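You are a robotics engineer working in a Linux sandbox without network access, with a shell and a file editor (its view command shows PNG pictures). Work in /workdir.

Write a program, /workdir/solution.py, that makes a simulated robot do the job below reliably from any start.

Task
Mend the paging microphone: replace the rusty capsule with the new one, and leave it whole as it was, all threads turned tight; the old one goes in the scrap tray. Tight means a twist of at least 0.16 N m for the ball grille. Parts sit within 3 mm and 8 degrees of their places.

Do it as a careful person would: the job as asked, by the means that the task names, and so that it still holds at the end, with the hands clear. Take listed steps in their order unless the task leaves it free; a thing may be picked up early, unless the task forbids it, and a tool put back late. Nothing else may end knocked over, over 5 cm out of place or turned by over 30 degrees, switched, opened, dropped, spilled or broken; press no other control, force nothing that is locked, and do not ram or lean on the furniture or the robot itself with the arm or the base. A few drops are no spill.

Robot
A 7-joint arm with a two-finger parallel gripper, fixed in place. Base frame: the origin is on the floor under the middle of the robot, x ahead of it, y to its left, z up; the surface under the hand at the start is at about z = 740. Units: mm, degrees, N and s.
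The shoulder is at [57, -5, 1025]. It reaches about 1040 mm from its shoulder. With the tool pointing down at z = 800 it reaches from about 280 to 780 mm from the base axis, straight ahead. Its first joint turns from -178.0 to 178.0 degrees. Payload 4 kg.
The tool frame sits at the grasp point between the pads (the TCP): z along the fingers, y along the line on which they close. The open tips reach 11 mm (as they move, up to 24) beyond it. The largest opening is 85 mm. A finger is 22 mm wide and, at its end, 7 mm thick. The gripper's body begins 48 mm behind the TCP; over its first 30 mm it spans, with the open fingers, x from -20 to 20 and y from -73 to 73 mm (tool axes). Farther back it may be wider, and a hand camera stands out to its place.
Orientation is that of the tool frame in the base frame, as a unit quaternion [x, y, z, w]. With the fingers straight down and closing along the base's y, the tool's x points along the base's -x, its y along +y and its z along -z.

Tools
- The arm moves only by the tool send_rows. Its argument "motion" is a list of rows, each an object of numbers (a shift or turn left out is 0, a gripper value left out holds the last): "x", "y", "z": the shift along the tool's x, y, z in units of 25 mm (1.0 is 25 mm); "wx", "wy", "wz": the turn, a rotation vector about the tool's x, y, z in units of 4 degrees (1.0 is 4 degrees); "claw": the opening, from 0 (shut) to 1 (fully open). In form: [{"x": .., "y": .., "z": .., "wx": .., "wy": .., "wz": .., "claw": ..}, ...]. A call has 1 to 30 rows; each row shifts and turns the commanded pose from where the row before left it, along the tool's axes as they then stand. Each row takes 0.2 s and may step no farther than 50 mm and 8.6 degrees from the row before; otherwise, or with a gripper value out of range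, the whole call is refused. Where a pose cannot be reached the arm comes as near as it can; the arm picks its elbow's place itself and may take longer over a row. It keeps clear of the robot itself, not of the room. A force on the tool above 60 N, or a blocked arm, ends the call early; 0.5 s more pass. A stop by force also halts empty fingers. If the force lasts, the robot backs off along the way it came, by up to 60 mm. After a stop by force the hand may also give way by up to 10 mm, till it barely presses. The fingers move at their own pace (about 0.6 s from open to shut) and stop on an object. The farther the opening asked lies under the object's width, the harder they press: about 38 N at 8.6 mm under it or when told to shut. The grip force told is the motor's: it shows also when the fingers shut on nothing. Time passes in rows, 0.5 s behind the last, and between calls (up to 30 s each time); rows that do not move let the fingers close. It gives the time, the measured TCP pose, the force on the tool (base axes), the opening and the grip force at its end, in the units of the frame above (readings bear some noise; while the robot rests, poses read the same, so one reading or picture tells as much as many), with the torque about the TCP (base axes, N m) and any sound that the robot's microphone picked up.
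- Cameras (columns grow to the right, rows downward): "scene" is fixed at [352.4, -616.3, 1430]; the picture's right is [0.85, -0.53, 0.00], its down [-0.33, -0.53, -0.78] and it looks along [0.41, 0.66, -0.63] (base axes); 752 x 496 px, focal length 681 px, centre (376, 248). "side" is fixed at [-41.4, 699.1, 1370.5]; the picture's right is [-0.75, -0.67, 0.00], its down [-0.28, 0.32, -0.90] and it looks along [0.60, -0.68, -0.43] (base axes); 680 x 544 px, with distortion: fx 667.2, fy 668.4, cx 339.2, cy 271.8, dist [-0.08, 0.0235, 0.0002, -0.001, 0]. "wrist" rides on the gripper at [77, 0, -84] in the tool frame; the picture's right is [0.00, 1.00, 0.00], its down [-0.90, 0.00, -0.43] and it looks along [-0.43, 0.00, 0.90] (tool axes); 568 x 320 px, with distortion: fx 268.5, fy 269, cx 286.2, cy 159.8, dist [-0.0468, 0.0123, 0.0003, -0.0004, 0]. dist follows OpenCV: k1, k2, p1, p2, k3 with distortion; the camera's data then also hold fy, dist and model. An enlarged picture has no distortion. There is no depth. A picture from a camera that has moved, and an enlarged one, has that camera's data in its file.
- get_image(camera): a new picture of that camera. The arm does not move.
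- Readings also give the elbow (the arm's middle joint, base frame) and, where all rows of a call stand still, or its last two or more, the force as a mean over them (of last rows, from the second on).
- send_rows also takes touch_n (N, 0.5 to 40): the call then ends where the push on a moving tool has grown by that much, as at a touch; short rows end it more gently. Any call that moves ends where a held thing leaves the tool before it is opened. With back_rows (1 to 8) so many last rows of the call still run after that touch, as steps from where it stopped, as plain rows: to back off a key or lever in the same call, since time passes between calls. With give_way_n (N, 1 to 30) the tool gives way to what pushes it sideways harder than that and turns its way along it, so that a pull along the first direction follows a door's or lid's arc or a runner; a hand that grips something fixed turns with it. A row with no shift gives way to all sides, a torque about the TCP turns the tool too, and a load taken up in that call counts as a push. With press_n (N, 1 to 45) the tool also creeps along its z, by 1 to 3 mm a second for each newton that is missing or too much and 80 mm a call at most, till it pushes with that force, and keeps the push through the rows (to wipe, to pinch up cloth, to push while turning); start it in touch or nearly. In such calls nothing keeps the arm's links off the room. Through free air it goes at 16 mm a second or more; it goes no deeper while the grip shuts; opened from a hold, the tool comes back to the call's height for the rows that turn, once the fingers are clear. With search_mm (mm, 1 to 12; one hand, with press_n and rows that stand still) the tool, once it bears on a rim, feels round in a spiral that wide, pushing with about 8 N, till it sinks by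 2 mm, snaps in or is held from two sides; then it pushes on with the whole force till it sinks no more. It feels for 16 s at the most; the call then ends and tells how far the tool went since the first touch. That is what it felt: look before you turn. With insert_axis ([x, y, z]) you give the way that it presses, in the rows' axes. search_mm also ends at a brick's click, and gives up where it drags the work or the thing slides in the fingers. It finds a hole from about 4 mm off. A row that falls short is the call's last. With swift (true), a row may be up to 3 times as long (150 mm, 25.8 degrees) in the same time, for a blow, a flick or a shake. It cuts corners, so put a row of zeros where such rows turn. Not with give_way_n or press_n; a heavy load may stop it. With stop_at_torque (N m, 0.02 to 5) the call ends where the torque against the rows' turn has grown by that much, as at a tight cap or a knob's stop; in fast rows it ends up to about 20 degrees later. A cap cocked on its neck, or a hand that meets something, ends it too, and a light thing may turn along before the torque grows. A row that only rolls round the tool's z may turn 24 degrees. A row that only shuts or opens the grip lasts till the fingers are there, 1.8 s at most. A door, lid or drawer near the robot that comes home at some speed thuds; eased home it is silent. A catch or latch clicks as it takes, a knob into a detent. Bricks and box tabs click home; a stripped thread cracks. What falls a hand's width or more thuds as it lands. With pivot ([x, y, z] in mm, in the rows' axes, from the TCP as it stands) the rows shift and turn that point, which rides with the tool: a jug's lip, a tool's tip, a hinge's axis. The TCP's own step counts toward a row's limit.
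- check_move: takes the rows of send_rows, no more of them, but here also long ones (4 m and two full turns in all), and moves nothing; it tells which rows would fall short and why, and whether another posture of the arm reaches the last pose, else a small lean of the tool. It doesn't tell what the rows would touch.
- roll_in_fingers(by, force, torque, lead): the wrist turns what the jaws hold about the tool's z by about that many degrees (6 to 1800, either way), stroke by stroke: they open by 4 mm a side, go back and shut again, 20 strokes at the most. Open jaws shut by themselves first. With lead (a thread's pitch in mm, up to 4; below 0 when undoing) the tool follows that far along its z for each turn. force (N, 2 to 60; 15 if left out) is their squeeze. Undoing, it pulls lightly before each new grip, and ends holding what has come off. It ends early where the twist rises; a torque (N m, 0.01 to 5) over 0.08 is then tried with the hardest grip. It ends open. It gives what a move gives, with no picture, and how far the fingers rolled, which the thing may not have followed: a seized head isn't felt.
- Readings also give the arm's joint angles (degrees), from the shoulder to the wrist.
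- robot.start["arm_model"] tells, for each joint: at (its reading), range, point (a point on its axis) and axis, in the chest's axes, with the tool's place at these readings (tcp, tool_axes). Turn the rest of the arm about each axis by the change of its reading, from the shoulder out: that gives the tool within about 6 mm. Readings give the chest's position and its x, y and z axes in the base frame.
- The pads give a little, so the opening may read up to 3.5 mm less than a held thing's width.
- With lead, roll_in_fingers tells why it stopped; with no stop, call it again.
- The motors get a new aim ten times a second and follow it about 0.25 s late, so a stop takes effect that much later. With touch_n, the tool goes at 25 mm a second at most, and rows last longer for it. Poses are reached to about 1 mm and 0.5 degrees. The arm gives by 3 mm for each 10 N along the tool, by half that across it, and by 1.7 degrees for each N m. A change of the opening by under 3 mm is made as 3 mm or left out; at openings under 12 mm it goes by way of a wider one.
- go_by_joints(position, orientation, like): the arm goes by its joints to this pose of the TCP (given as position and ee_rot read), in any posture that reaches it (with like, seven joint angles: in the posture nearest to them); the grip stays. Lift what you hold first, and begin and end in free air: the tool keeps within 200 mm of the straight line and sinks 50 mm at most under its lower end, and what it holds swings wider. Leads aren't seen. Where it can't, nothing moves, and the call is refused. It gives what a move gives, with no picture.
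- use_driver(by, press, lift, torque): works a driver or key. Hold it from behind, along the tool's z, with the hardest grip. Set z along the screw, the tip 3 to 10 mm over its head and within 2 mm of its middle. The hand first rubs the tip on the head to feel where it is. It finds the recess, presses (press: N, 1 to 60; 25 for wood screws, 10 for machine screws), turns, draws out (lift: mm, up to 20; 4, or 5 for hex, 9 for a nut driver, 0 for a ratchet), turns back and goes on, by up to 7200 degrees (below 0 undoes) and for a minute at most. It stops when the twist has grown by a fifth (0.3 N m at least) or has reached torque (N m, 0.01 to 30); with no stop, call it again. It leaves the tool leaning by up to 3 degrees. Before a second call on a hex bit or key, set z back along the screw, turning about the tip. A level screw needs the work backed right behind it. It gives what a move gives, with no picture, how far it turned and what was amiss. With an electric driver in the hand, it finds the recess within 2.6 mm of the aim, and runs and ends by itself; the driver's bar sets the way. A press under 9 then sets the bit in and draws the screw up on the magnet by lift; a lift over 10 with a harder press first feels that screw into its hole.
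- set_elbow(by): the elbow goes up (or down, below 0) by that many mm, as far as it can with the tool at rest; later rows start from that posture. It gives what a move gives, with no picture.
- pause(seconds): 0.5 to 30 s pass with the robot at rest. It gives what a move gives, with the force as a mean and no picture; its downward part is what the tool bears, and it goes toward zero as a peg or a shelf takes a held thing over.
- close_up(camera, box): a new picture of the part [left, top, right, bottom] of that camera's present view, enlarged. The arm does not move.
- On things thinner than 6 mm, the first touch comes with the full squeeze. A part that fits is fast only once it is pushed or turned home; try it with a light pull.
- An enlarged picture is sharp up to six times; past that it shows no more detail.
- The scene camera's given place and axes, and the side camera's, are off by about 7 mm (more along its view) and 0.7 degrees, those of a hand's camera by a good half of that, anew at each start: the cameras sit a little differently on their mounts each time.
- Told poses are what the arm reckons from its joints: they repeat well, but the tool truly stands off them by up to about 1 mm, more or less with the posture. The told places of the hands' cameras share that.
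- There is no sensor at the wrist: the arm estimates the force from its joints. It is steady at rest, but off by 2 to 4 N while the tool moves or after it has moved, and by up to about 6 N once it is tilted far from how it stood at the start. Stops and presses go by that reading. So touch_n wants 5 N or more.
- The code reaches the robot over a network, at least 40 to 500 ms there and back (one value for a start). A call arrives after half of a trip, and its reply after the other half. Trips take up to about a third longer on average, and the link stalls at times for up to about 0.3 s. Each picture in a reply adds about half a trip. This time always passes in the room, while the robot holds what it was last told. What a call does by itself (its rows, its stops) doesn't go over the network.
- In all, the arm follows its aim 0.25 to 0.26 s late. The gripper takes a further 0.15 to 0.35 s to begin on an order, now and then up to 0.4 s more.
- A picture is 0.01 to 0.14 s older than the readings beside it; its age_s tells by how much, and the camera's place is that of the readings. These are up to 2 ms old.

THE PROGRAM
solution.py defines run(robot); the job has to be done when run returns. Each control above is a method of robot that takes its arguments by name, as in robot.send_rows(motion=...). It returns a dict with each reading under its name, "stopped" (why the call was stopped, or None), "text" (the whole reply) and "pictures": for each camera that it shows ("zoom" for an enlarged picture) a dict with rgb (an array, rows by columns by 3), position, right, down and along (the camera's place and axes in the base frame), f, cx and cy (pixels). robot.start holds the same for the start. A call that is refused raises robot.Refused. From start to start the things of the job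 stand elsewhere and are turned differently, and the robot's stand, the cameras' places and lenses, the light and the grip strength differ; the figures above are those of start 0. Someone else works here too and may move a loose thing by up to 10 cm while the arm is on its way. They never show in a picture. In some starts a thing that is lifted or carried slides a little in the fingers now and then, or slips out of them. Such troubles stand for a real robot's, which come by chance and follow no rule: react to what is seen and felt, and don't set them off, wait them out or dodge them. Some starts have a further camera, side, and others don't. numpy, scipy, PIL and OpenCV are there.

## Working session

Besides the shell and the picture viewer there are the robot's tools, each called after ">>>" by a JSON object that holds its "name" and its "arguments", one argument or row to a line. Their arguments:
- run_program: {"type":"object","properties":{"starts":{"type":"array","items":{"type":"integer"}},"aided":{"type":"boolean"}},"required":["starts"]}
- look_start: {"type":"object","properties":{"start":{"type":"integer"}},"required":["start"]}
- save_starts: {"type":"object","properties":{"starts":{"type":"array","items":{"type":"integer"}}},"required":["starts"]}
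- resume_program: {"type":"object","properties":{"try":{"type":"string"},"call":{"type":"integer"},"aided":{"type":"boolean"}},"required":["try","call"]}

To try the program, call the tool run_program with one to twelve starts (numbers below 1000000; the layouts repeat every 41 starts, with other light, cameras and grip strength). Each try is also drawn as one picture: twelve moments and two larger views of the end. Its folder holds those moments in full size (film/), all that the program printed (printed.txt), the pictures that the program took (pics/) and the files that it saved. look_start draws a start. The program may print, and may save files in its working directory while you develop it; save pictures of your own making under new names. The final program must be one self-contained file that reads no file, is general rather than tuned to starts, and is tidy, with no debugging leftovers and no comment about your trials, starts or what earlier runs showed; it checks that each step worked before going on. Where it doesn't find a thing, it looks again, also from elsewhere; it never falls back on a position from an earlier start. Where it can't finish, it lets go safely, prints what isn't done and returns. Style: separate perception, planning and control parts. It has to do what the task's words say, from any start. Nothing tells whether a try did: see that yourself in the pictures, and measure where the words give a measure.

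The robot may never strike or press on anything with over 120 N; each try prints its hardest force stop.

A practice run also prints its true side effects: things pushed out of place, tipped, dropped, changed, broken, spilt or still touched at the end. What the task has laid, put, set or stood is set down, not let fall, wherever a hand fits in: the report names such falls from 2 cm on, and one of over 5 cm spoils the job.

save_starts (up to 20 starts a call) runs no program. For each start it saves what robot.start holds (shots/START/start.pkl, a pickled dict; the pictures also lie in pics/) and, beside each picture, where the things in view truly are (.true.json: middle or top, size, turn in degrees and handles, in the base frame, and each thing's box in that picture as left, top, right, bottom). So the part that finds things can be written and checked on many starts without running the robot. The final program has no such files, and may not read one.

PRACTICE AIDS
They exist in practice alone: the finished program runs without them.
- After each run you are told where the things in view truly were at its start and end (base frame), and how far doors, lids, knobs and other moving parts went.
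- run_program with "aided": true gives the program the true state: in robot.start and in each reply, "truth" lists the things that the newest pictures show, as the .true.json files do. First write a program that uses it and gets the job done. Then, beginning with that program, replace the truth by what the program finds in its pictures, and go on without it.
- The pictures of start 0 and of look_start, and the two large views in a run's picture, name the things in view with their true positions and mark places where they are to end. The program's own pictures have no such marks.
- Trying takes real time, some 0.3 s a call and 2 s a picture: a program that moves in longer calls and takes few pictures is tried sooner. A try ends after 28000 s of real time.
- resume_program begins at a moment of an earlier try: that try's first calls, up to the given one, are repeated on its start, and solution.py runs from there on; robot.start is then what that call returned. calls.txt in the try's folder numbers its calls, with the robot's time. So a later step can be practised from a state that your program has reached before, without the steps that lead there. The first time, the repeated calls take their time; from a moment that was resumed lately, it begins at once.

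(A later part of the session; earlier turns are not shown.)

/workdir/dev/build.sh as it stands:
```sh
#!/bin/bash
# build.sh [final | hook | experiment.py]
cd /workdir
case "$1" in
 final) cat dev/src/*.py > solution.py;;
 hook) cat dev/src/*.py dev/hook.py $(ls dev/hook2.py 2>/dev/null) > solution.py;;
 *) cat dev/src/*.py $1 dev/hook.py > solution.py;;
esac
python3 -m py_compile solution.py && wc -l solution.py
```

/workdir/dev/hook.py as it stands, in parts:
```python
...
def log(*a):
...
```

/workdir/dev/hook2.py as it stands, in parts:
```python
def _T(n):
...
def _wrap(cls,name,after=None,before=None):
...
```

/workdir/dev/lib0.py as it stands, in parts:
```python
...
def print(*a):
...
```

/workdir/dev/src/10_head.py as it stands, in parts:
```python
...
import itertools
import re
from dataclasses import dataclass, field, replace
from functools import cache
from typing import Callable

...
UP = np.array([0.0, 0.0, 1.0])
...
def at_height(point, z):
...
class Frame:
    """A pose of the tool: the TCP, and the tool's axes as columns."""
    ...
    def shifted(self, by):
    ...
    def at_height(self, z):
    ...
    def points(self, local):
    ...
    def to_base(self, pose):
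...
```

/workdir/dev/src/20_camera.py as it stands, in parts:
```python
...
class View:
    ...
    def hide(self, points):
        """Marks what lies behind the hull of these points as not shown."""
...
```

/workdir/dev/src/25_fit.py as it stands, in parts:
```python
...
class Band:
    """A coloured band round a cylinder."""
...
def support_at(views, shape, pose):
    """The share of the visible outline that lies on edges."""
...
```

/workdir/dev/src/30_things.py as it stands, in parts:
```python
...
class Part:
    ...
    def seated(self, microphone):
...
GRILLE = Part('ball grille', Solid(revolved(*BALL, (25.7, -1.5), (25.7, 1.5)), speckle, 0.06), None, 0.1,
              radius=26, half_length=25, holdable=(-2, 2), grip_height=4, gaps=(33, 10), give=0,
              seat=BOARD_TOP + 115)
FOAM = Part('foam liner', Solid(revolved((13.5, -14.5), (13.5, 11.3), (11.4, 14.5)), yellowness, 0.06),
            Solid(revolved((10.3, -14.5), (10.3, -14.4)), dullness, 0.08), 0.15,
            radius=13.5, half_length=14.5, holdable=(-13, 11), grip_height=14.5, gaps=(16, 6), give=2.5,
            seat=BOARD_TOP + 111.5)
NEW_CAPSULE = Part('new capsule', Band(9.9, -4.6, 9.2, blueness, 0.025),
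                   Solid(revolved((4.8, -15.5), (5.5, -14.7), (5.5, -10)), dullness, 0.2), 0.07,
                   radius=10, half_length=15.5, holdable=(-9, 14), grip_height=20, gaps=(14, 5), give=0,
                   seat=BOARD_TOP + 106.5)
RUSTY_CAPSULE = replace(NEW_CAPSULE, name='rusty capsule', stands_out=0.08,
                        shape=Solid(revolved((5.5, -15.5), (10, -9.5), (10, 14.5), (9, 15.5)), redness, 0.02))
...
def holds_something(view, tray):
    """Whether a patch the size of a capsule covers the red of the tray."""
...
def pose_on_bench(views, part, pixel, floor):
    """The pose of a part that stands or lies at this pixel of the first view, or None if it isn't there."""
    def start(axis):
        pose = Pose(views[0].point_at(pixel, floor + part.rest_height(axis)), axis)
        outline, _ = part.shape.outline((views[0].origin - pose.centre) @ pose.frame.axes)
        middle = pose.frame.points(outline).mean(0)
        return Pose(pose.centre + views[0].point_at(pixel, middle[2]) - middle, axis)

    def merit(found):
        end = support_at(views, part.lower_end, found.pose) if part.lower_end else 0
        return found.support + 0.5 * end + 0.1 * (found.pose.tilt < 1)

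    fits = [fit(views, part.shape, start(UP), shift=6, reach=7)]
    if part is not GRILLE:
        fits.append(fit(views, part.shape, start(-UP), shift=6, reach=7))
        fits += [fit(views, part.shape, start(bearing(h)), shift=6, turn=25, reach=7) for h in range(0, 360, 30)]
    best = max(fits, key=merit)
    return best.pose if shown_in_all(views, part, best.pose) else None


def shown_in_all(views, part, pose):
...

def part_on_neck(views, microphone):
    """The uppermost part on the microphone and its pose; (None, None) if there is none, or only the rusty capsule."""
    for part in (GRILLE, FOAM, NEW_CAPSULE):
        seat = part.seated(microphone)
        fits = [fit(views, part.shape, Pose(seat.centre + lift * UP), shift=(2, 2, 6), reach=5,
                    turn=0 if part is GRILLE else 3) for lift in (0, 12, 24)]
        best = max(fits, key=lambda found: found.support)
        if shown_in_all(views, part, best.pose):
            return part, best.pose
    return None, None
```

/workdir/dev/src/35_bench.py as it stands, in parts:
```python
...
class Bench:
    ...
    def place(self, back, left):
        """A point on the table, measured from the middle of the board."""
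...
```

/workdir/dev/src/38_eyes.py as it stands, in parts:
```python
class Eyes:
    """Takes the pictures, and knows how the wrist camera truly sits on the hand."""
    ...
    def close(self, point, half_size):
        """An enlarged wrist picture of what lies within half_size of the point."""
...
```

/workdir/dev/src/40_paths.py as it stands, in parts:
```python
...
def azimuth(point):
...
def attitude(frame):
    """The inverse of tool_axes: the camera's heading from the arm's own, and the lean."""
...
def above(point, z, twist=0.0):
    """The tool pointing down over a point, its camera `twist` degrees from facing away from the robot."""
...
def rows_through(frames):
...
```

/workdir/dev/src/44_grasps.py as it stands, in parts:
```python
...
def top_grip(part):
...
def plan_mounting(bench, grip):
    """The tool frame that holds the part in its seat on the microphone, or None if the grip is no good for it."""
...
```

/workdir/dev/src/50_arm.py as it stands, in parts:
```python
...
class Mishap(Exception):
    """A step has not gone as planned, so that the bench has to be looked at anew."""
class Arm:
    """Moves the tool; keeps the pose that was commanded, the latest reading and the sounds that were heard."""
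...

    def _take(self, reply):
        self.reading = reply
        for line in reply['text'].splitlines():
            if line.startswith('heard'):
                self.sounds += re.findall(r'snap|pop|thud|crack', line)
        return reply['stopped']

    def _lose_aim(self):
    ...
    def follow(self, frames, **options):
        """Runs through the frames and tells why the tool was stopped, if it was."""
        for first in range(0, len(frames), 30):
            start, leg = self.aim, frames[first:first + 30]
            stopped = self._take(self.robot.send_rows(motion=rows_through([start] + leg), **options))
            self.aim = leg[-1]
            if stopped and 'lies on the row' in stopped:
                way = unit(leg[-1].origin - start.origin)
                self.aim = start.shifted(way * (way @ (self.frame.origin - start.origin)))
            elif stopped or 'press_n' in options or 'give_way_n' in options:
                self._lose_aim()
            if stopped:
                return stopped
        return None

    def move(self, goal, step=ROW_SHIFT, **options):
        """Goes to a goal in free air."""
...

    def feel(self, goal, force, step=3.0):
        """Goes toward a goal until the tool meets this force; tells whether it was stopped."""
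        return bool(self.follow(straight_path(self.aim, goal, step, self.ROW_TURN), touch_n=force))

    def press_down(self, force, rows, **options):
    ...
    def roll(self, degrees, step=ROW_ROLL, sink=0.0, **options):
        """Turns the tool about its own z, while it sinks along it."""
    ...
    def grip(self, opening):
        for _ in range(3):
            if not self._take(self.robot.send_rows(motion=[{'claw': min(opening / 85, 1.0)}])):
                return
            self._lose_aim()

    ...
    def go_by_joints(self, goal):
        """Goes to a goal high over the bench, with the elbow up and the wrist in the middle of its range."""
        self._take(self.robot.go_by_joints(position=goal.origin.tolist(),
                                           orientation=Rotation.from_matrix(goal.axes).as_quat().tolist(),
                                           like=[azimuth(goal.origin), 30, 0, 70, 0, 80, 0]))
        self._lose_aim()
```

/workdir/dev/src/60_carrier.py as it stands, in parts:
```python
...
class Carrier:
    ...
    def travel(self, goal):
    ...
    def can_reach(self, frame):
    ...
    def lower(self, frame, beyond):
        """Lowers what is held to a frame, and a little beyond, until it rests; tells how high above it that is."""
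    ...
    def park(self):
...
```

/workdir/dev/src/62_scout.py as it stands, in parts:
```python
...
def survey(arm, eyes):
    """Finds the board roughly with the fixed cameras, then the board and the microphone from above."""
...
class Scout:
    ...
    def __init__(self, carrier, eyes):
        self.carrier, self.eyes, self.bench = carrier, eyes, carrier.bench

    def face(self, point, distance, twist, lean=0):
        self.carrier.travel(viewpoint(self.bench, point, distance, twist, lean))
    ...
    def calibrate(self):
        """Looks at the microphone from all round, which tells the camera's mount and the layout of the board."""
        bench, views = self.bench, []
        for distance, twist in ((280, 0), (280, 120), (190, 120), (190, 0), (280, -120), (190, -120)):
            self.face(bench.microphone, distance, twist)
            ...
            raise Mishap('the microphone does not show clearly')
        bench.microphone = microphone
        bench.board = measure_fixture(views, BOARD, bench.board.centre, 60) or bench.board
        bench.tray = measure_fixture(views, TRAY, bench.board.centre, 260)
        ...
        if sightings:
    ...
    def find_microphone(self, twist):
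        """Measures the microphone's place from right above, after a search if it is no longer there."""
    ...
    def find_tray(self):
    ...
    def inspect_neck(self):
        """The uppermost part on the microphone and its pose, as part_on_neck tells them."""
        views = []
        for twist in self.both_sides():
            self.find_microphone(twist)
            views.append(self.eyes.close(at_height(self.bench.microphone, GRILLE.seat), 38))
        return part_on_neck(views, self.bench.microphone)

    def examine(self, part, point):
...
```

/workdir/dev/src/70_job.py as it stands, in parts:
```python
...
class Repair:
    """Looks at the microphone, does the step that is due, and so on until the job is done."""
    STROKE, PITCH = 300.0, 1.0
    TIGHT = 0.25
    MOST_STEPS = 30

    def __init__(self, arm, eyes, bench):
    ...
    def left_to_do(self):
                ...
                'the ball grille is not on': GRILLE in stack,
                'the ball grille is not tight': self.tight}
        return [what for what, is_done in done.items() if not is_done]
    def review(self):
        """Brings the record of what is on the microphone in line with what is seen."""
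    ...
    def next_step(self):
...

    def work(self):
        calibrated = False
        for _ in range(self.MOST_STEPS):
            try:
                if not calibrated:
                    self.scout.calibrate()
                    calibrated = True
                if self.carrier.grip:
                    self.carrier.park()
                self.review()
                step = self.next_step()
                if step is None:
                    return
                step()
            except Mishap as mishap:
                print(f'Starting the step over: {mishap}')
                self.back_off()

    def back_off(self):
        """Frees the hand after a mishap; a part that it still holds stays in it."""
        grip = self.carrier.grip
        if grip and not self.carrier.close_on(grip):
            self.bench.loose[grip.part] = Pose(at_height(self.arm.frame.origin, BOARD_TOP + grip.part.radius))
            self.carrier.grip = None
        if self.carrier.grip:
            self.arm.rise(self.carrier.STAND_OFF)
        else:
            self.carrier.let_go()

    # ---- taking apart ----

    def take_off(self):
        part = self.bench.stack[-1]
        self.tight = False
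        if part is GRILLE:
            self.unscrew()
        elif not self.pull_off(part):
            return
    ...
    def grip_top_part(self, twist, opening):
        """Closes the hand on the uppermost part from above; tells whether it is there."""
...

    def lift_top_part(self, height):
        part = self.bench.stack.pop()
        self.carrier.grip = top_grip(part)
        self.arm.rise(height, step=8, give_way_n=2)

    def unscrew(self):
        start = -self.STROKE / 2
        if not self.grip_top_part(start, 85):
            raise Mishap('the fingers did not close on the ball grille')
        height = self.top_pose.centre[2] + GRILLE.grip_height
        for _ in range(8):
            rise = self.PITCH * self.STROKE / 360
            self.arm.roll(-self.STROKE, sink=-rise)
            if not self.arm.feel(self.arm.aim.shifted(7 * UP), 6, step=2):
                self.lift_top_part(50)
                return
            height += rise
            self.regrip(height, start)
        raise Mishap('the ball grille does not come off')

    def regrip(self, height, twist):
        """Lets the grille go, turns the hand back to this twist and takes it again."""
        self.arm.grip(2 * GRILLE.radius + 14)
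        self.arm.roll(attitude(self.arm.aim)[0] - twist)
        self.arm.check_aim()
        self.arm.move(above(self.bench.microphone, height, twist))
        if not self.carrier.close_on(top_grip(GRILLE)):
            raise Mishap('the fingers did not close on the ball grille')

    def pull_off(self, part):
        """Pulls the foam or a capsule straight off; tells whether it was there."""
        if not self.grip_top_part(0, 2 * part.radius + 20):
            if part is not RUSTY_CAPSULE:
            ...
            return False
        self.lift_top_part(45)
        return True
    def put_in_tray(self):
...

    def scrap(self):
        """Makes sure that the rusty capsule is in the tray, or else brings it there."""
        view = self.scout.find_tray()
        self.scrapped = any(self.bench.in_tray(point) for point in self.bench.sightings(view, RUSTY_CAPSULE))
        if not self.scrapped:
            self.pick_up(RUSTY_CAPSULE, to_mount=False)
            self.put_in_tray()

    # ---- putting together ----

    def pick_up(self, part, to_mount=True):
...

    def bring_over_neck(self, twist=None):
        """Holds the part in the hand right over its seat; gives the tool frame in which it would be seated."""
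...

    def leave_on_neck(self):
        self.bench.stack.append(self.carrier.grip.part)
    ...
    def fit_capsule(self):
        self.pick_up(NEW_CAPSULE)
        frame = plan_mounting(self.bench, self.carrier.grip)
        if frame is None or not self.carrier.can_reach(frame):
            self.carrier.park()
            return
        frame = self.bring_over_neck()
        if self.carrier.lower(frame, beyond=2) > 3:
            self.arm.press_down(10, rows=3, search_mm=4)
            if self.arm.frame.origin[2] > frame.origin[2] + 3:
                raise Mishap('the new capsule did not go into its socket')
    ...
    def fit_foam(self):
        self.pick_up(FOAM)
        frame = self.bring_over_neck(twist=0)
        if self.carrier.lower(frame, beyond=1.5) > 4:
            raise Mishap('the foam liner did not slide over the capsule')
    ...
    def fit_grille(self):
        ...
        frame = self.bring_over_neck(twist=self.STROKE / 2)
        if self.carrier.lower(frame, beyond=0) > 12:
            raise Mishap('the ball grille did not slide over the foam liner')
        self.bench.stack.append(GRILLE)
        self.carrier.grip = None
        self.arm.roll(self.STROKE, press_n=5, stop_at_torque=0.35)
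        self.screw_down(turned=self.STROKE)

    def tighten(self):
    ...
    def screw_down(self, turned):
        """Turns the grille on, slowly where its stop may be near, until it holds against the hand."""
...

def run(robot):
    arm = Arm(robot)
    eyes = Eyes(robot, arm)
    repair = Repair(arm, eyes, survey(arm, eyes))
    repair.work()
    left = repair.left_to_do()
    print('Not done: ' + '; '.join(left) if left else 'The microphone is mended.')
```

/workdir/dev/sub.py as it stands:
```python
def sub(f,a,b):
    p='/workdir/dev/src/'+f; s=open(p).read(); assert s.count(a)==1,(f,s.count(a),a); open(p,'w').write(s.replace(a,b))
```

```bash
cd /workdir; for s in 0 3; do echo == $s; awk '/STEP take_off/{n++} n==1' runs/013_start$s/log.txt | grep -v "pic\|# mic" | head -36 | cut -c1-230 | sed 's/ q \[[^]]*\]//'; done
```

```text
== 0
## STEP take_off ['rusty capsule', 'foam liner', 'ball grille'] [] t 39.9
  [27] n1 claw85.0  t 41.4 p [684.3, -120.1, 939.2] tw55 le0 F [1.03, 0.75, -0.56] Tz 0.02 w 85.1 0.1 
  [28] n28  t 47.7 p [684.3, -119.8, 938.5] tw-150 le0 F [1.6, 0.0, -0.3] Tz 0.09 w 85.1 0.1 
  [29] n2  t 48.8 p [684.3, -119.2, 912.4] tw-150 le0 F [0.6, 0.2, -0.8] Tz 0.19 w 85.1 0.1 
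  [30] n9 {'touch_n': 8} t 51.3 p [683.6, -119.1, 867.4] tw-150 le0 F [1.1, 0.2, 0.0] Tz -0.02 w 85.1 0.1 
  [31] n1 claw0.0  t 53.2 p [684.8, -119.6, 867.7] tw-150 le0 F [0.98, 0.51, -0.47] Tz 0.08 w 50.8 38.0 
  [32] n14  t 58.8 p [684.6, -119.0, 868.9] tw150 le0 F [2.4, 2.7, -1.5] Tz 0.03 w 50.8 37.7 
  [33] n4 {'touch_n': 6} t 60.3 p [684.6, -119.1, 868.8] tw150 le0 F [2.2, 2.0, -1.2] Tz 0.06 w 50.8 36.9 stopped in row 4: the force on the tool changed by as much as was asked; th
  [34] n1 claw66.0  t 61.6 p [684.4, -120.0, 868.9] tw150 le0 F [1.23, 1.05, -0.57] Tz 0.15 w 66.5 0.1 
  [35] n14  t 66.9 p [683.6, -119.6, 869.3] tw-151 le0 F [1.2, -0.3, 0.2] Tz 0.04 w 66.5 0.0 
  [36] n1  t 67.9 p [683.9, -119.8, 868.7] tw-150 le0 F [0.8, 0.4, 0.6] Tz 0.05 w 66.5 0.0 
  [37] n1 claw0.0  t 69.9 p [683.8, -119.9, 868.8] tw-150 le0 F [0.9, 0.57, 0.64] Tz 0.06 w 50.4 37.5 
  [38] n14  t 75.3 p [683.5, -118.8, 869.6] tw150 le0 F [-0.3, 4.5, -0.7] Tz -0.03 w 50.4 37.6 
  [39] n4 {'touch_n': 6} t 76.8 p [683.5, -118.9, 869.6] tw150 le0 F [2.4, 3.1, 0.8] Tz 0.04 w 50.4 37.8 stopped in row 4: the force on the tool changed by as much as was asked; th
  [40] n1 claw66.0  t 78.0 p [684.1, -120.3, 870.0] tw150 le0 F [1.05, 1.6, 0.15] Tz -0.02 w 66.5 0.0 
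  [41] n14  t 83.4 p [684.1, -120.5, 870.5] tw-151 le0 F [1.1, 1.3, -0.6] Tz -0.09 w 66.5 0.1 
  [42] n1  t 84.2 p [684.8, -121.1, 870.1] tw-150 le0 F [1.1, 0.3, 0.7] Tz -0.01 w 66.5 0.0 
  [43] n1 claw0.0  t 86.0 p [684.4, -120.0, 870.2] tw-150 le0 F [-0.45, 1.68, 1.46] Tz 0.03 w 50.4 37.8 
  [44] n14  t 91.2 p [684.2, -119.4, 871.2] tw150 le0 F [-0.7, 4.0, 0.7] Tz 0.05 w 50.4 36.8 
  [45] n4 {'touch_n': 6} t 92.7 p [684.2, -119.5, 871.2] tw150 le0 F [1.6, 3.0, 0.2] Tz -0.05 w 50.4 38.1 stopped in row 4: the force on the tool changed by as much as was asked; th
  [46] n1 claw66.0  t 93.8 p [684.6, -121.0, 870.9] tw150 le0 F [1.08, 1.55, -0.37] Tz -0.02 w 66.5 0.1 
  [47] n14  t 99.1 p [684.7, -120.8, 871.7] tw-151 le0 F [0.5, 0.2, 0.4] Tz 0.02 w 66.5 0.0 
  [48] n1  t 100.0 p [684.3, -120.5, 870.3] tw-150 le0 F [1.4, 0.2, 0.1] Tz 0.07 w 66.5 0.0 
  [49] n1 claw0.0  t 102.0 p [684.0, -120.3, 870.9] tw-150 le1 F [-0.85, 0.27, 1.12] Tz -0.03 w 50.4 37.4 
  [50] n14  t 107.4 p [684.3, -119.9, 871.8] tw150 le0 F [0.6, 3.7, 0.6] Tz 0.05 w 50.4 37.3 
  [51] n4 {'touch_n': 6} t 108.9 p [684.5, -121.7, 877.5] tw150 le0 F [0.8, 2.1, -2.5] Tz -0.01 w 50.4 38.0 
  [52] n7 {'give_way_n': 2} t 111.0 p [684.9, -120.7, 928.8] tw150 le0 F [0.7, 0.8, -2.1] Tz -0.04 w 50.4 37.9 
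  [53] check_move every row is in reach
  [54] n20  t 115.8 p [547.1, -59.3, 929.5] tw-3 le0 F [1.8, 0.7, -1.6] Tz 0.05 w 50.4 37.5 
  [55] n6  t 117.7 p [547.0, -59.0, 800.0] tw-3 le0 F [0.6, 0.2, -0.2] Tz -0.04 w 50.4 37.7 
# inhand ball grille [0. 0. 4.] [-0. -0. -1.] slide [-1.   0.2  1. ] tilt 0 1
  [57] n13 {'touch_n': 6} t 121.5 p [546.7, -59.1, 769.4] tw-3 le0 F [0.9, 0.3, 0.3] Tz 0.07 w 50.4 37.3 stopped in row 13: the force on the tool changed by as much as was asked; t
# lower 0.4
  [58] n1 claw62.4  t 122.8 p [546.8, -59.2, 769.4] tw-3 le0 F [1.11, 0.16, -0.07] Tz 0.06 w 62.8 0.1 
  [59] n2  t 123.9 p [547.0, -59.4, 814.6] tw-3 le0 F [0.2, -0.3, -0.3] Tz -0.03 w 62.8 0.0 
  [60] n5  t 125.5 p [547.4, -59.2, 938.7] tw-3 le0 F [0.3, -0.1, -1.0] Tz 0.02 w 62.8 0.0 
== 3
## STEP take_off ['rusty capsule', 'foam liner', 'ball grille'] [] t 35.7
  [27] n1 claw85.0  t 36.8 p [684.5, -169.1, 939.1] tw55 le0 F [0.76, -0.57, 0.26] Tz -0.14 w 85.1 0.0 
  [28] n28  t 43.0 p [684.4, -168.4, 939.3] tw-150 le0 F [1.5, 0.1, 0.2] Tz -0.16 w 85.1 0.0 
  [29] n2  t 44.0 p [684.1, -168.8, 913.7] tw-150 le0 F [0.5, 0.0, 1.5] Tz -0.15 w 85.1 0.1 
  [30] n9 {'touch_n': 8} t 46.3 p [683.7, -169.0, 868.3] tw-150 le0 F [1.5, 0.3, 2.5] Tz -0.12 w 85.1 0.1 
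  [31] n1 claw0.0  t 48.4 p [683.9, -169.2, 869.3] tw-150 le0 F [2.1, 0.32, 1.45] Tz -0.18 w 49.9 42.5 
  [32] n14  t 53.9 p [684.2, -168.3, 870.3] tw150 le0 F [1.9, 4.0, -0.3] Tz -0.24 w 49.9 42.3 
  [33] n4 {'touch_n': 6} t 55.4 p [684.2, -168.3, 870.3] tw150 le0 F [1.7, 1.6, -0.1] Tz -0.13 w 49.9 42.2 stopped in row 4: the force on the tool changed by as much as was asked; th
  [34] n1 claw66.0  t 56.5 p [683.7, -169.4, 869.8] tw150 le0 F [2.38, 1.49, 0.33] Tz -0.11 w 65.6 0.0 
  [35] n14  t 61.8 p [683.8, -169.9, 870.4] tw-151 le0 F [1.2, -0.1, 0.4] Tz -0.1 w 65.6 0.0 
  [36] n1  t 62.6 p [684.1, -170.2, 869.6] tw-150 le0 F [0.8, -0.1, 0.6] Tz -0.13 w 65.6 0.0 
  [37] n1 claw0.0  t 64.5 p [684.0, -169.4, 869.9] tw-151 le0 F [1.1, 1.48, 0.66] Tz -0.15 w 49.9 43.6 
  [38] n14  t 69.8 p [684.0, -168.5, 871.0] tw150 le0 F [0.1, 4.4, 0.8] Tz -0.05 w 49.9 43.3 
  [39] n4 {'touch_n': 6} t 71.1 p [684.0, -168.6, 871.0] tw150 le0 F [2.3, 3.0, 0.6] Tz -0.05 w 49.9 43.8 stopped in row 4: the force on the tool changed by as much as was asked; th
  [40] n1 claw66.0  t 72.3 p [683.8, -170.1, 871.1] tw150 le0 F [1.18, 1.45, 1.39] Tz -0.08 w 65.9 0.1 
  [41] n14  t 77.5 p [683.9, -170.5, 871.2] tw-150 le0 F [0.8, 1.2, 1.1] Tz 0.05 w 65.9 0.1 
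  [42] n1  t 78.3 p [683.7, -170.2, 870.8] tw-150 le0 F [1.6, 0.9, 1.8] Tz 0.01 w 65.6 0.0 
  [43] n1 claw0.0  t 80.1 p [684.2, -169.3, 870.4] tw-150 le0 F [0.73, 2.11, 1.61] Tz -0.09 w 49.9 43.7 
  [44] n14  t 85.4 p [684.2, -169.2, 871.4] tw150 le0 F [1.0, 5.0, -1.5] Tz -0.06 w 49.9 43.8 
  [45] n4 {'touch_n': 6} t 86.8 p [684.1, -169.2, 871.3] tw150 le0 F [0.6, 3.6, 1.1] Tz -0.13 w 49.9 44.0 stopped in row 4: the force on the tool changed by as much as was asked; th
  [46] n1 claw66.0  t 88.8 p [684.2, -169.3, 871.5] tw151 le0 F [1.13, 1.25, 0.81] Tz -0.1 w 65.6 0.1 
  [47] n14  t 94.1 p [684.3, -170.2, 871.4] tw-151 le0 F [0.8, 0.0, 1.7] Tz -0.19 w 65.6 0.0 
  [48] n1  t 94.9 p [684.1, -170.5, 871.4] tw-151 le0 F [1.1, 0.2, 1.1] Tz -0.21 w 65.6 0.0 
  [49] n1 claw0.0  t 96.6 p [684.0, -169.8, 871.8] tw-150 le0 F [0.64, 2.66, 1.49] Tz -0.08 w 49.9 43.1 
  [50] n14  t 101.8 p [684.3, -169.6, 873.8] tw150 le0 F [-0.5, 4.7, 1.1] Tz -0.12 w 49.9 43.6 
  [51] n4 {'touch_n': 6} t 103.2 p [684.1, -171.3, 881.0] tw150 le0 F [2.1, 1.1, -1.0] Tz -0.13 w 49.9 43.3  heard: pop
  [52] n7 {'give_way_n': 2} t 105.2 p [683.6, -171.4, 930.4] tw150 le1 F [0.2, -0.3, 0.5] Tz -0.12 w 49.9 43.0 
  [53] check_move every row is in reach
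  [54] n20  t 109.9 p [547.1, -106.8, 930.2] tw2 le0 F [1.8, -0.6, 0.5] Tz -0.07 w 49.9 43.3 
  [55] n6  t 111.7 p [547.7, -106.6, 800.7] tw2 le0 F [2.4, 0.1, 0.8] Tz -0.16 w 49.9 43.2 
# inhand ball grille [0. 0. 4.] [-0. -0. -1.] slide [-0.6  0.5  1.7] tilt 0 0
  [57] n13 {'touch_n': 6} t 115.0 p [547.1, -107.3, 770.2] tw2 le0 F [0.8, 1.1, 2.9] Tz -0.17 w 49.9 43.1 stopped in row 13: the force on the tool changed by as much as was asked; t
# lower 1.2
  [58] n1 claw61.9  t 116.4 p [547.1, -107.3, 770.2] tw2 le0 F [1.08, 1.03, 2.58] Tz -0.17 w 62.1 0.0 
  [59] n2  t 117.4 p [546.3, -107.1, 814.9] tw2 le0 F [1.3, 0.0, 0.7] Tz -0.01 w 61.4 0.1 
  [60] n5  t 119.0 p [546.7, -107.4, 939.8] tw2 le0 F [1.4, 0.1, 1.0] Tz -0.18 w 62.1 0.1 
```

```bash
cd /workdir; cat > dev/ed.py <<'EOF'
exec(open('/workdir/dev/sub.py').read())
sub('30_things.py',"Band(9.9, -4.6, 9.2, blueness, 0.025)","Band(9.9, -4.6, 9.2, blueness, 0.06)")
sub('30_things.py','''def part_on_neck(views, microphone):
    """The uppermost part on the microphone and its pose; (None, None) if there is none, or only the rusty capsule."""
    for part in (GRILLE, FOAM, NEW_CAPSULE):''','''def part_on_neck(views, microphone, parts):
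    """The first of these parts that shows on the microphone and its pose, or (None, None)."""
    for part in parts:''')
sub('30_things.py','''    best = max(fits, key=merit)
    return''','''    best = max(fits, key=merit)
    if part is RUSTY_CAPSULE and support_at(views, NEW_CAPSULE.shape, best.pose) > 0.3:
        return None
    return''')
sub('62_scout.py','''        """The uppermost part on the microphone and its pose, as part_on_neck tells them."""
        views = []
''','''        """The uppermost part on the microphone and its pose; (None, None) for the rusty capsule or for none."""
        parts = (GRILLE, FOAM) if RUSTY_CAPSULE in self.bench.stack else (GRILLE, FOAM, NEW_CAPSULE)
        views = []
''')
sub('62_scout.py','''        return part_on_neck(views, self.bench.microphone)
''','''        return part_on_neck(views, self.bench.microphone, parts)

    def sees_foam_under_grille(self):
        """Whether the foam liner stands on the microphone, under the grille that the hand has lifted off it."""
        view = self.eyes.close(at_height(self.bench.microphone, GRILLE.seat), 38)
        held = self.carrier.arm.frame.to_base(self.carrier.grip.pose)
        view.hide(held.frame.points(1.06 * GRILLE.shape.surface))
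        return part_on_neck([view], self.bench.microphone, [FOAM])[0] is FOAM

    def sees_scrap_in_tray(self):
        view = self.find_tray()
        return holds_something(view, self.bench.tray)
''')
sub('50_arm.py','''    def _take(self, reply):
        self.reading = reply
        for line in reply['text'].splitlines():
            if line.startswith('heard'):
                self.sounds += re.findall(r'snap|pop|thud|crack', line)
        return reply['stopped']
''','''    def _call(self, control, **arguments):
        """Works a control of the robot and tells why it was stopped, if it was."""
        try:
            self.reading = control(**arguments)
        except self.robot.Refused as refusal:
            raise Mishap(f'a move was refused ({refusal})') from refusal
        for line in self.reading['text'].splitlines():
            if line.startswith('heard'):
                self.sounds += re.findall(r'snap|pop', line)
        return self.reading['stopped']
''')
sub('50_arm.py',"self._take(self.robot.send_rows(motion=rows_through([start] + leg), **options))","self._call(self.robot.send_rows, motion=rows_through([start] + leg), **options)")
sub('50_arm.py',"self._take(self.robot.send_rows(motion=[{'claw': min(opening / 85, 1.0)}]))","self._call(self.robot.send_rows, motion=[{'claw': min(opening / 85, 1.0)}])")
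sub('50_arm.py','''        self._take(self.robot.go_by_joints(position=goal.origin.tolist(),
                                           orientation=Rotation.from_matrix(goal.axes).as_quat().tolist(),
                                           like=[azimuth(goal.origin), 30, 0, 70, 0, 80, 0]))''','''        self._call(self.robot.go_by_joints, position=goal.origin.tolist(),
                   orientation=Rotation.from_matrix(goal.axes).as_quat().tolist(),
                   like=[azimuth(goal.origin), 30, 0, 70, 0, 80, 0])''')
sub('50_arm.py','''    def feel(self,''','''    def relax(self):
        """Aims at where the tool is, so that it no longer pulls sideways on a fixed thing that it holds."""
        self.follow([Frame(at_height(self.frame.origin, self.aim.origin[2]), self.aim.axes)])

    def feel(self,''')

s=open('/workdir/dev/src/70_job.py').read()
a=s.index('    def work(self):'); b=s.index('    def back_off(self):')
s=s[:a]+'''    def work(self):
        """Goes on until the job is done, or the same mishap has come too often."""
        mishaps = Counter()
        for _ in range(self.MOST_STEPS):
            try:
                if self.advance():
                    return
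            except Mishap as mishap:
                print(f'Mishap: {mishap}')
                mishaps[str(mishap)] += 1
                with suppress(Mishap):
                    self.back_off()
                if mishaps[str(mishap)] >= self.MOST_REPEATS:
                    return

    def advance(self):
        """Does the step that is due; tells whether none was left."""
        if not self.scout.calibrated:
            self.scout.calibrate()
        if self.carrier.grip:
            self.carrier.park()
        self.review()
        step = self.next_step()
        if step:
            step()
            return False
        self.scrapped = self.scout.sees_scrap_in_tray()
        return self.scrapped

    def withdraw(self):
        """Sets down what the hand may still hold, and takes the hand away from the bench."""
        with suppress(Mishap):
            if self.carrier.grip:
                self.carrier.park()
            self.carrier.travel(above(self.bench.place(-185, 0), 1000))

'''+s[b:]
a=s.index('    def lift_top_part'); b=s.index('    def regrip(')
s=s[:a]+'''    def lift_top_part(self, height):
        self.carrier.grip = top_grip(self.bench.stack.pop())
        self.arm.rise(height, step=8)

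    def unscrew(self):
        """Turns the grille off stroke by stroke. Each stroke begins with a light pull, to feel whether it is free."""
        start = -self.STROKE / 2
        if not self.grip_top_part(start, 85):
            raise Mishap('the fingers did not close on the ball grille')
        height, rise = self.top_pose.centre[2] + GRILLE.grip_height, self.PITCH * self.STROKE / 360
        for _ in range(10):
            self.arm.relax()
            if not self.arm.feel(self.arm.aim.shifted(7 * UP), 6, step=2):
                self.lift_grille(height)
                return
            self.arm.roll(-self.STROKE, sink=-rise)
            height += rise
            self.regrip(height, start)
        raise Mishap('the ball grille does not come off')

    def lift_grille(self, height):
        """Lifts the free grille off. Should the foam liner come along in it, it is put back and lifted anew."""
        for twist in (-60, 60, 0, None):
            self.lift_top_part(68)
            if FOAM not in self.bench.stack or twist is None or self.scout.sees_foam_under_grille():
                return
            self.scout.find_microphone(twist)
            self.lower_grille(above(self.bench.microphone, height, twist))
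            self.regrip(height, twist)
            self.arm.relax()

'''+s[b:]
a=s.index('    def scrap(self):'); b=s.index('    # ---- putting together')
s=s[:a]+'''    def scrap(self):
        """Makes sure that the rusty capsule is in the tray, or else brings it there."""
        self.scrapped = self.scout.sees_scrap_in_tray()
        if not self.scrapped:
            self.pick_up(RUSTY_CAPSULE, to_mount=False)
            self.put_in_tray()

'''+s[b:]
a=s.index('    def bring_over_neck'); b=s.index('    def leave_on_neck')
s=s[:a]+'''    def seating_frame(self, twist):
        """The tool frame in which the part in the hand would be seated; with no twist given, the easiest one."""
        grip = self.carrier.grip
        if twist is None:
            return plan_mounting(self.bench, grip)
        axes = above(self.bench.microphone, 0, twist).axes
        return Frame(grip.part.seated(self.bench.microphone).centre - axes @ grip.pose.centre, axes)

    def bring_over_neck(self, twist=None):
        """Holds the part in the hand right over its seat, and gives the frame in which it would be seated.

        A part that cannot be mounted as it is held is set down to be taken anew; the result is then None.
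        """
        part, frame = self.carrier.grip.part, self.seating_frame(twist)
        if frame and self.carrier.can_reach(frame):
            self.scout.find_microphone(attitude(frame)[0])
            frame = self.seating_frame(twist)
        if not (frame and self.carrier.can_reach(frame)):
            self.carrier.park()
            return None
        self.carrier.travel(frame.shifted((self.bench.summit + 14 - part.seat + part.half_length) * UP))
        return frame

'''+s[b:]
s=s.replace('''        frame = plan_mounting(self.bench, self.carrier.grip)
        if frame is None or not self.carrier.can_reach(frame):
            self.carrier.park()
            return
        frame = self.bring_over_neck()
''','''        frame = self.bring_over_neck()
        if frame is None:
            return
''')
s=s.replace('''        frame = self.bring_over_neck(twist=0)
''','''        frame = self.bring_over_neck()
        if frame is None:
            return
''')
s=s.replace('''        if self.carrier.lower(frame, beyond=0) > 12:
            raise Mishap('the ball grille did not slide over the foam liner')
        self.bench.stack.append(GRILLE)
        self.carrier.grip = None
        self.arm.roll(self.STROKE, press_n=5, stop_at_torque=0.35)
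        self.screw_down(turned=self.STROKE)
''','''        if frame is None:
            return
        self.lower_grille(frame)
        self.arm.roll(self.STROKE, press_n=5, stop_at_torque=0.35)
        self.screw_down(turned=self.STROKE)

    def lower_grille(self, frame):
        """Lowers the grille in the hand over the foam liner until it stands on the thread."""
        if self.carrier.lower(frame, beyond=0) > 12:
            self.arm.press_down(6, rows=3, search_mm=4)
            if self.arm.frame.origin[2] > frame.origin[2] + 12:
                raise Mishap('the ball grille did not slide over the foam liner')
        self.bench.stack.append(GRILLE)
        self.carrier.grip = None
''')
a=s.index('def run(robot):')
s=s[:a]+'''def run(robot):
    arm = Arm(robot)
    eyes = Eyes(robot, arm)
    try:
        repair = Repair(arm, eyes, survey(arm, eyes))
    except Mishap as mishap:
        print(f'Nothing is done: {mishap}.')
        return
    repair.work()
    repair.withdraw()
    left = repair.left_to_do()
    print(f"Not done: {'; '.join(left)}." if left else 'The microphone is mended.')
'''
s=s.replace("    MOST_STEPS = 30\n","    MOST_STEPS, MOST_REPEATS = 40, 4\n").replace("TIGHT = 0.25","TIGHT = 0.28")
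s=s.replace("""'the ball grille is not tight': self.tight}""","""'the ball grille is not tight': self.tight and GRILLE in stack and self.top_is_seated}""")
open('/workdir/dev/src/70_job.py','w').write(s)
sub('10_head.py',"import re\n","import re\nfrom collections import Counter\nfrom contextlib import suppress\n")
sub('62_scout.py',"self.carrier, self.eyes, self.bench = carrier, eyes, carrier.bench\n","self.carrier, self.eyes, self.bench = carrier, eyes, carrier.bench\n        self.calibrated = False\n")
sub('62_scout.py',"        bench.microphone = microphone\n        bench.board","        self.calibrated = True\n        bench.microphone = microphone\n        bench.board")
EOF
python3 dev/ed.py && cat >> dev/hook2.py <<'EOF'
_wrap(Scout,'sees_foam_under_grille',lambda s,r: log('# foamcheck',r,_T('foam liner')))
_wrap(Scout,'sees_scrap_in_tray',lambda s,r: log('# traycheck',r,_T('rusty capsule')))
EOF
dev/build.sh hook; grep -h "heard" runs/01[345]*/log.txt | sed 's/.*heard/heard/' | sort | uniq -c
```

```text
1732 solution.py
      5 heard: pop
      4 heard: snap
```

```bash
cd /workdir; cat > dev/ed.py <<'EOF'
exec(open('/workdir/dev/sub.py').read())
sub('70_job.py','''    def lift_top_part(self, height):
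        self.carrier.grip = top_grip(self.bench.stack.pop())
        self.arm.rise(height, step=8)
''','''    def lift_top_part(self, over_seat):
        part = self.bench.stack.pop()
        self.carrier.grip = top_grip(part)
        self.arm.move(self.arm.aim.at_height(part.seat + over_seat), step=8)
''')
sub('70_job.py','self.lift_top_part(68)','self.lift_top_part(81)')
sub('70_job.py','self.lift_top_part(45)','self.lift_top_part(60)')
EOF
python3 dev/ed.py; dev/build.sh hook; cat > dev/lg.sh <<'EOF'
#!/bin/bash
# lg.sh run-prefix : short story of each run
for d in /workdir/runs/$1*; do echo "=== $(basename $d) $(grep -c '^  \[' $d/log.txt) calls, end $(grep -o ' t [0-9.]*' $d/log.txt | tail -1)"; grep -E "^#|^!!|left the tool|thud|crack" $d/log.txt | grep -v "# mic\|# tray \|# again\|# cal" | sed 's/ q \[[^]]*\]//; s/  */ /g' | cut -c1-${2:-170}; grep "# mic" $d/log.txt | sed -n '1p;$p'; done
EOF
chmod +x dev/lg.sh
```

```text
1733 solution.py
```

>>> {"name": "run_program", "arguments": {
  "starts": [42,45,53,67],
  "aided": true
}}

```text
start 42: the program ran to its end; ended at 313 s after 187 calls; force stops 0; side effects: none; picture: runs/016_start42/film.png
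truly, at the start (base frame, mm): new capsule middle [586.0, 16.0, 759.0], turned -128.0 degrees; ball grille middle [585.0, -70.0, 863.0], turned -90.0 degrees; scrap tray top [590.0, 100.0, 753.0], turned -90.0 degrees; scrap tray middle [590.0, 100.0, 760.0], turned -90.0 degrees
truly, at the end (base frame, mm): foam liner middle [448.0, -129.0, 754.0], turned -101.0 degrees; new capsule middle [585.0, 17.0, 759.0], turned 132.0 degrees; ball grille middle [449.0, -10.0, 764.0], turned -169.0 degrees; rusty capsule middle [590.0, 99.0, 768.0], turned -72.0 degrees; scrap tray top [590.0, 100.0, 753.0], turned -90.0 degrees; paging microphone middle [585.0, -70.0, 797.0], turned -90.0 degrees; microphone board middle [630.0, -70.0, 744.0], turned -90.0 degrees; capsule holder middle [590.0, -220.0, 754.0], turned -90.0 degrees; scrap tray middle [590.0, 100.0, 760.0], turned -90.0 degrees
Mishap: the new capsule cannot be taken where it lies
Mishap: the new capsule cannot be taken where it lies
Mishap: the new capsule cannot be taken where it lies
Mishap: the new capsule cannot be taken where it lies
Not done: the new capsule is not fitted; the foam liner is not on; the ball grille is not on; the ball grille is not tight.

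start 45: the program ran to its end; ended at 483 s after 293 calls; force stops 0; side effects: none; picture: runs/016_start45/film.png
truly, at the start (base frame, mm): new capsule middle [690.0, -291.0, 759.0], turned -96.0 degrees; ball grille middle [685.0, -220.0, 863.0], turned -90.0 degrees; scrap tray top [690.0, -50.0, 753.0], turned -90.0 degrees; scrap tray middle [690.0, -50.0, 760.0], turned -90.0 degrees
truly, at the end (base frame, mm): new capsule middle [684.0, -219.0, 855.0], turned 169.0 degrees; ball grille middle [684.0, -219.0, 863.0], turned -11.0 degrees; rusty capsule middle [690.0, -49.0, 768.0], turned -80.0 degrees; scrap tray top [690.0, -50.0, 753.0], turned -90.0 degrees; paging microphone middle [684.0, -219.0, 797.0], turned -91.0 degrees; microphone board middle [730.0, -220.0, 744.0], turned -90.0 degrees; capsule holder middle [690.0, -370.0, 754.0], turned -90.0 degrees; scrap tray middle [690.0, -50.0, 760.0], turned -90.0 degrees
The microphone is mended.

start 53: the program ran to its end; ended at 464 s after 290 calls; force stops 0; side effects: none; picture: runs/016_start53/film.png
truly, at the start (base frame, mm): new capsule middle [650.0, -306.0, 759.0], turned 52.0 degrees; ball grille middle [635.0, -120.0, 863.0], turned -90.0 degrees; scrap tray top [640.0, 50.0, 753.0], turned -90.0 degrees
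truly, at the end (base frame, mm): new capsule middle [635.0, -120.0, 855.0], turned -92.0 degrees; ball grille middle [635.0, -120.0, 863.0], turned -38.0 degrees; rusty capsule middle [640.0, 50.0, 768.0], turned -79.0 degrees; scrap tray top [640.0, 50.0, 753.0], turned -90.0 degrees; paging microphone middle [635.0, -120.0, 797.0], turned -90.0 degrees; microphone board middle [680.0, -120.0, 744.0], turned -90.0 degrees; capsule holder middle [640.0, -270.0, 754.0], turned -90.0 degrees; scrap tray middle [640.0, 50.0, 760.0], turned -90.0 degrees
Mishap: the ball grille has been moved
The microphone is mended.

start 67: the program ran to its end; ended at 594 s after 290 calls; force stops 0; side effects: none; picture: runs/016_start67/film.png
truly, at the start (base frame, mm): new capsule middle [495.0, -123.0, 752.0], turned 167.0 degrees; ball grille middle [585.0, -120.0, 863.0], turned -90.0 degrees; scrap tray top [590.0, 50.0, 753.0], turned -90.0 degrees; paging microphone middle [585.0, -120.0, 797.0], turned -90.0 degrees; scrap tray middle [590.0, 50.0, 760.0], turned -90.0 degrees; microphone board middle [630.0, -120.0, 744.0], turned -90.0 degrees; capsule holder middle [590.0, -270.0, 754.0], turned -90.0 degrees
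truly, at the end (base frame, mm): new capsule middle [585.0, -120.0, 855.0], turned 64.0 degrees; ball grille middle [585.0, -120.0, 863.0], turned 31.0 degrees; rusty capsule middle [590.0, 50.0, 768.0], turned -67.0 degrees; scrap tray top [590.0, 50.0, 753.0], turned -90.0 degrees; paging microphone middle [585.0, -120.0, 797.0], turned -91.0 degrees; microphone board middle [630.0, -120.0, 744.0], turned -90.0 degrees; capsule holder middle [590.0, -270.0, 754.0], turned -90.0 degrees; scrap tray middle [590.0, 50.0, 760.0], turned -90.0 degrees; microphone leaflet middle [868.0, -144.0, 873.0], turned -89.0 degrees
Mishap: the ball grille has been moved
The microphone is mended.
```

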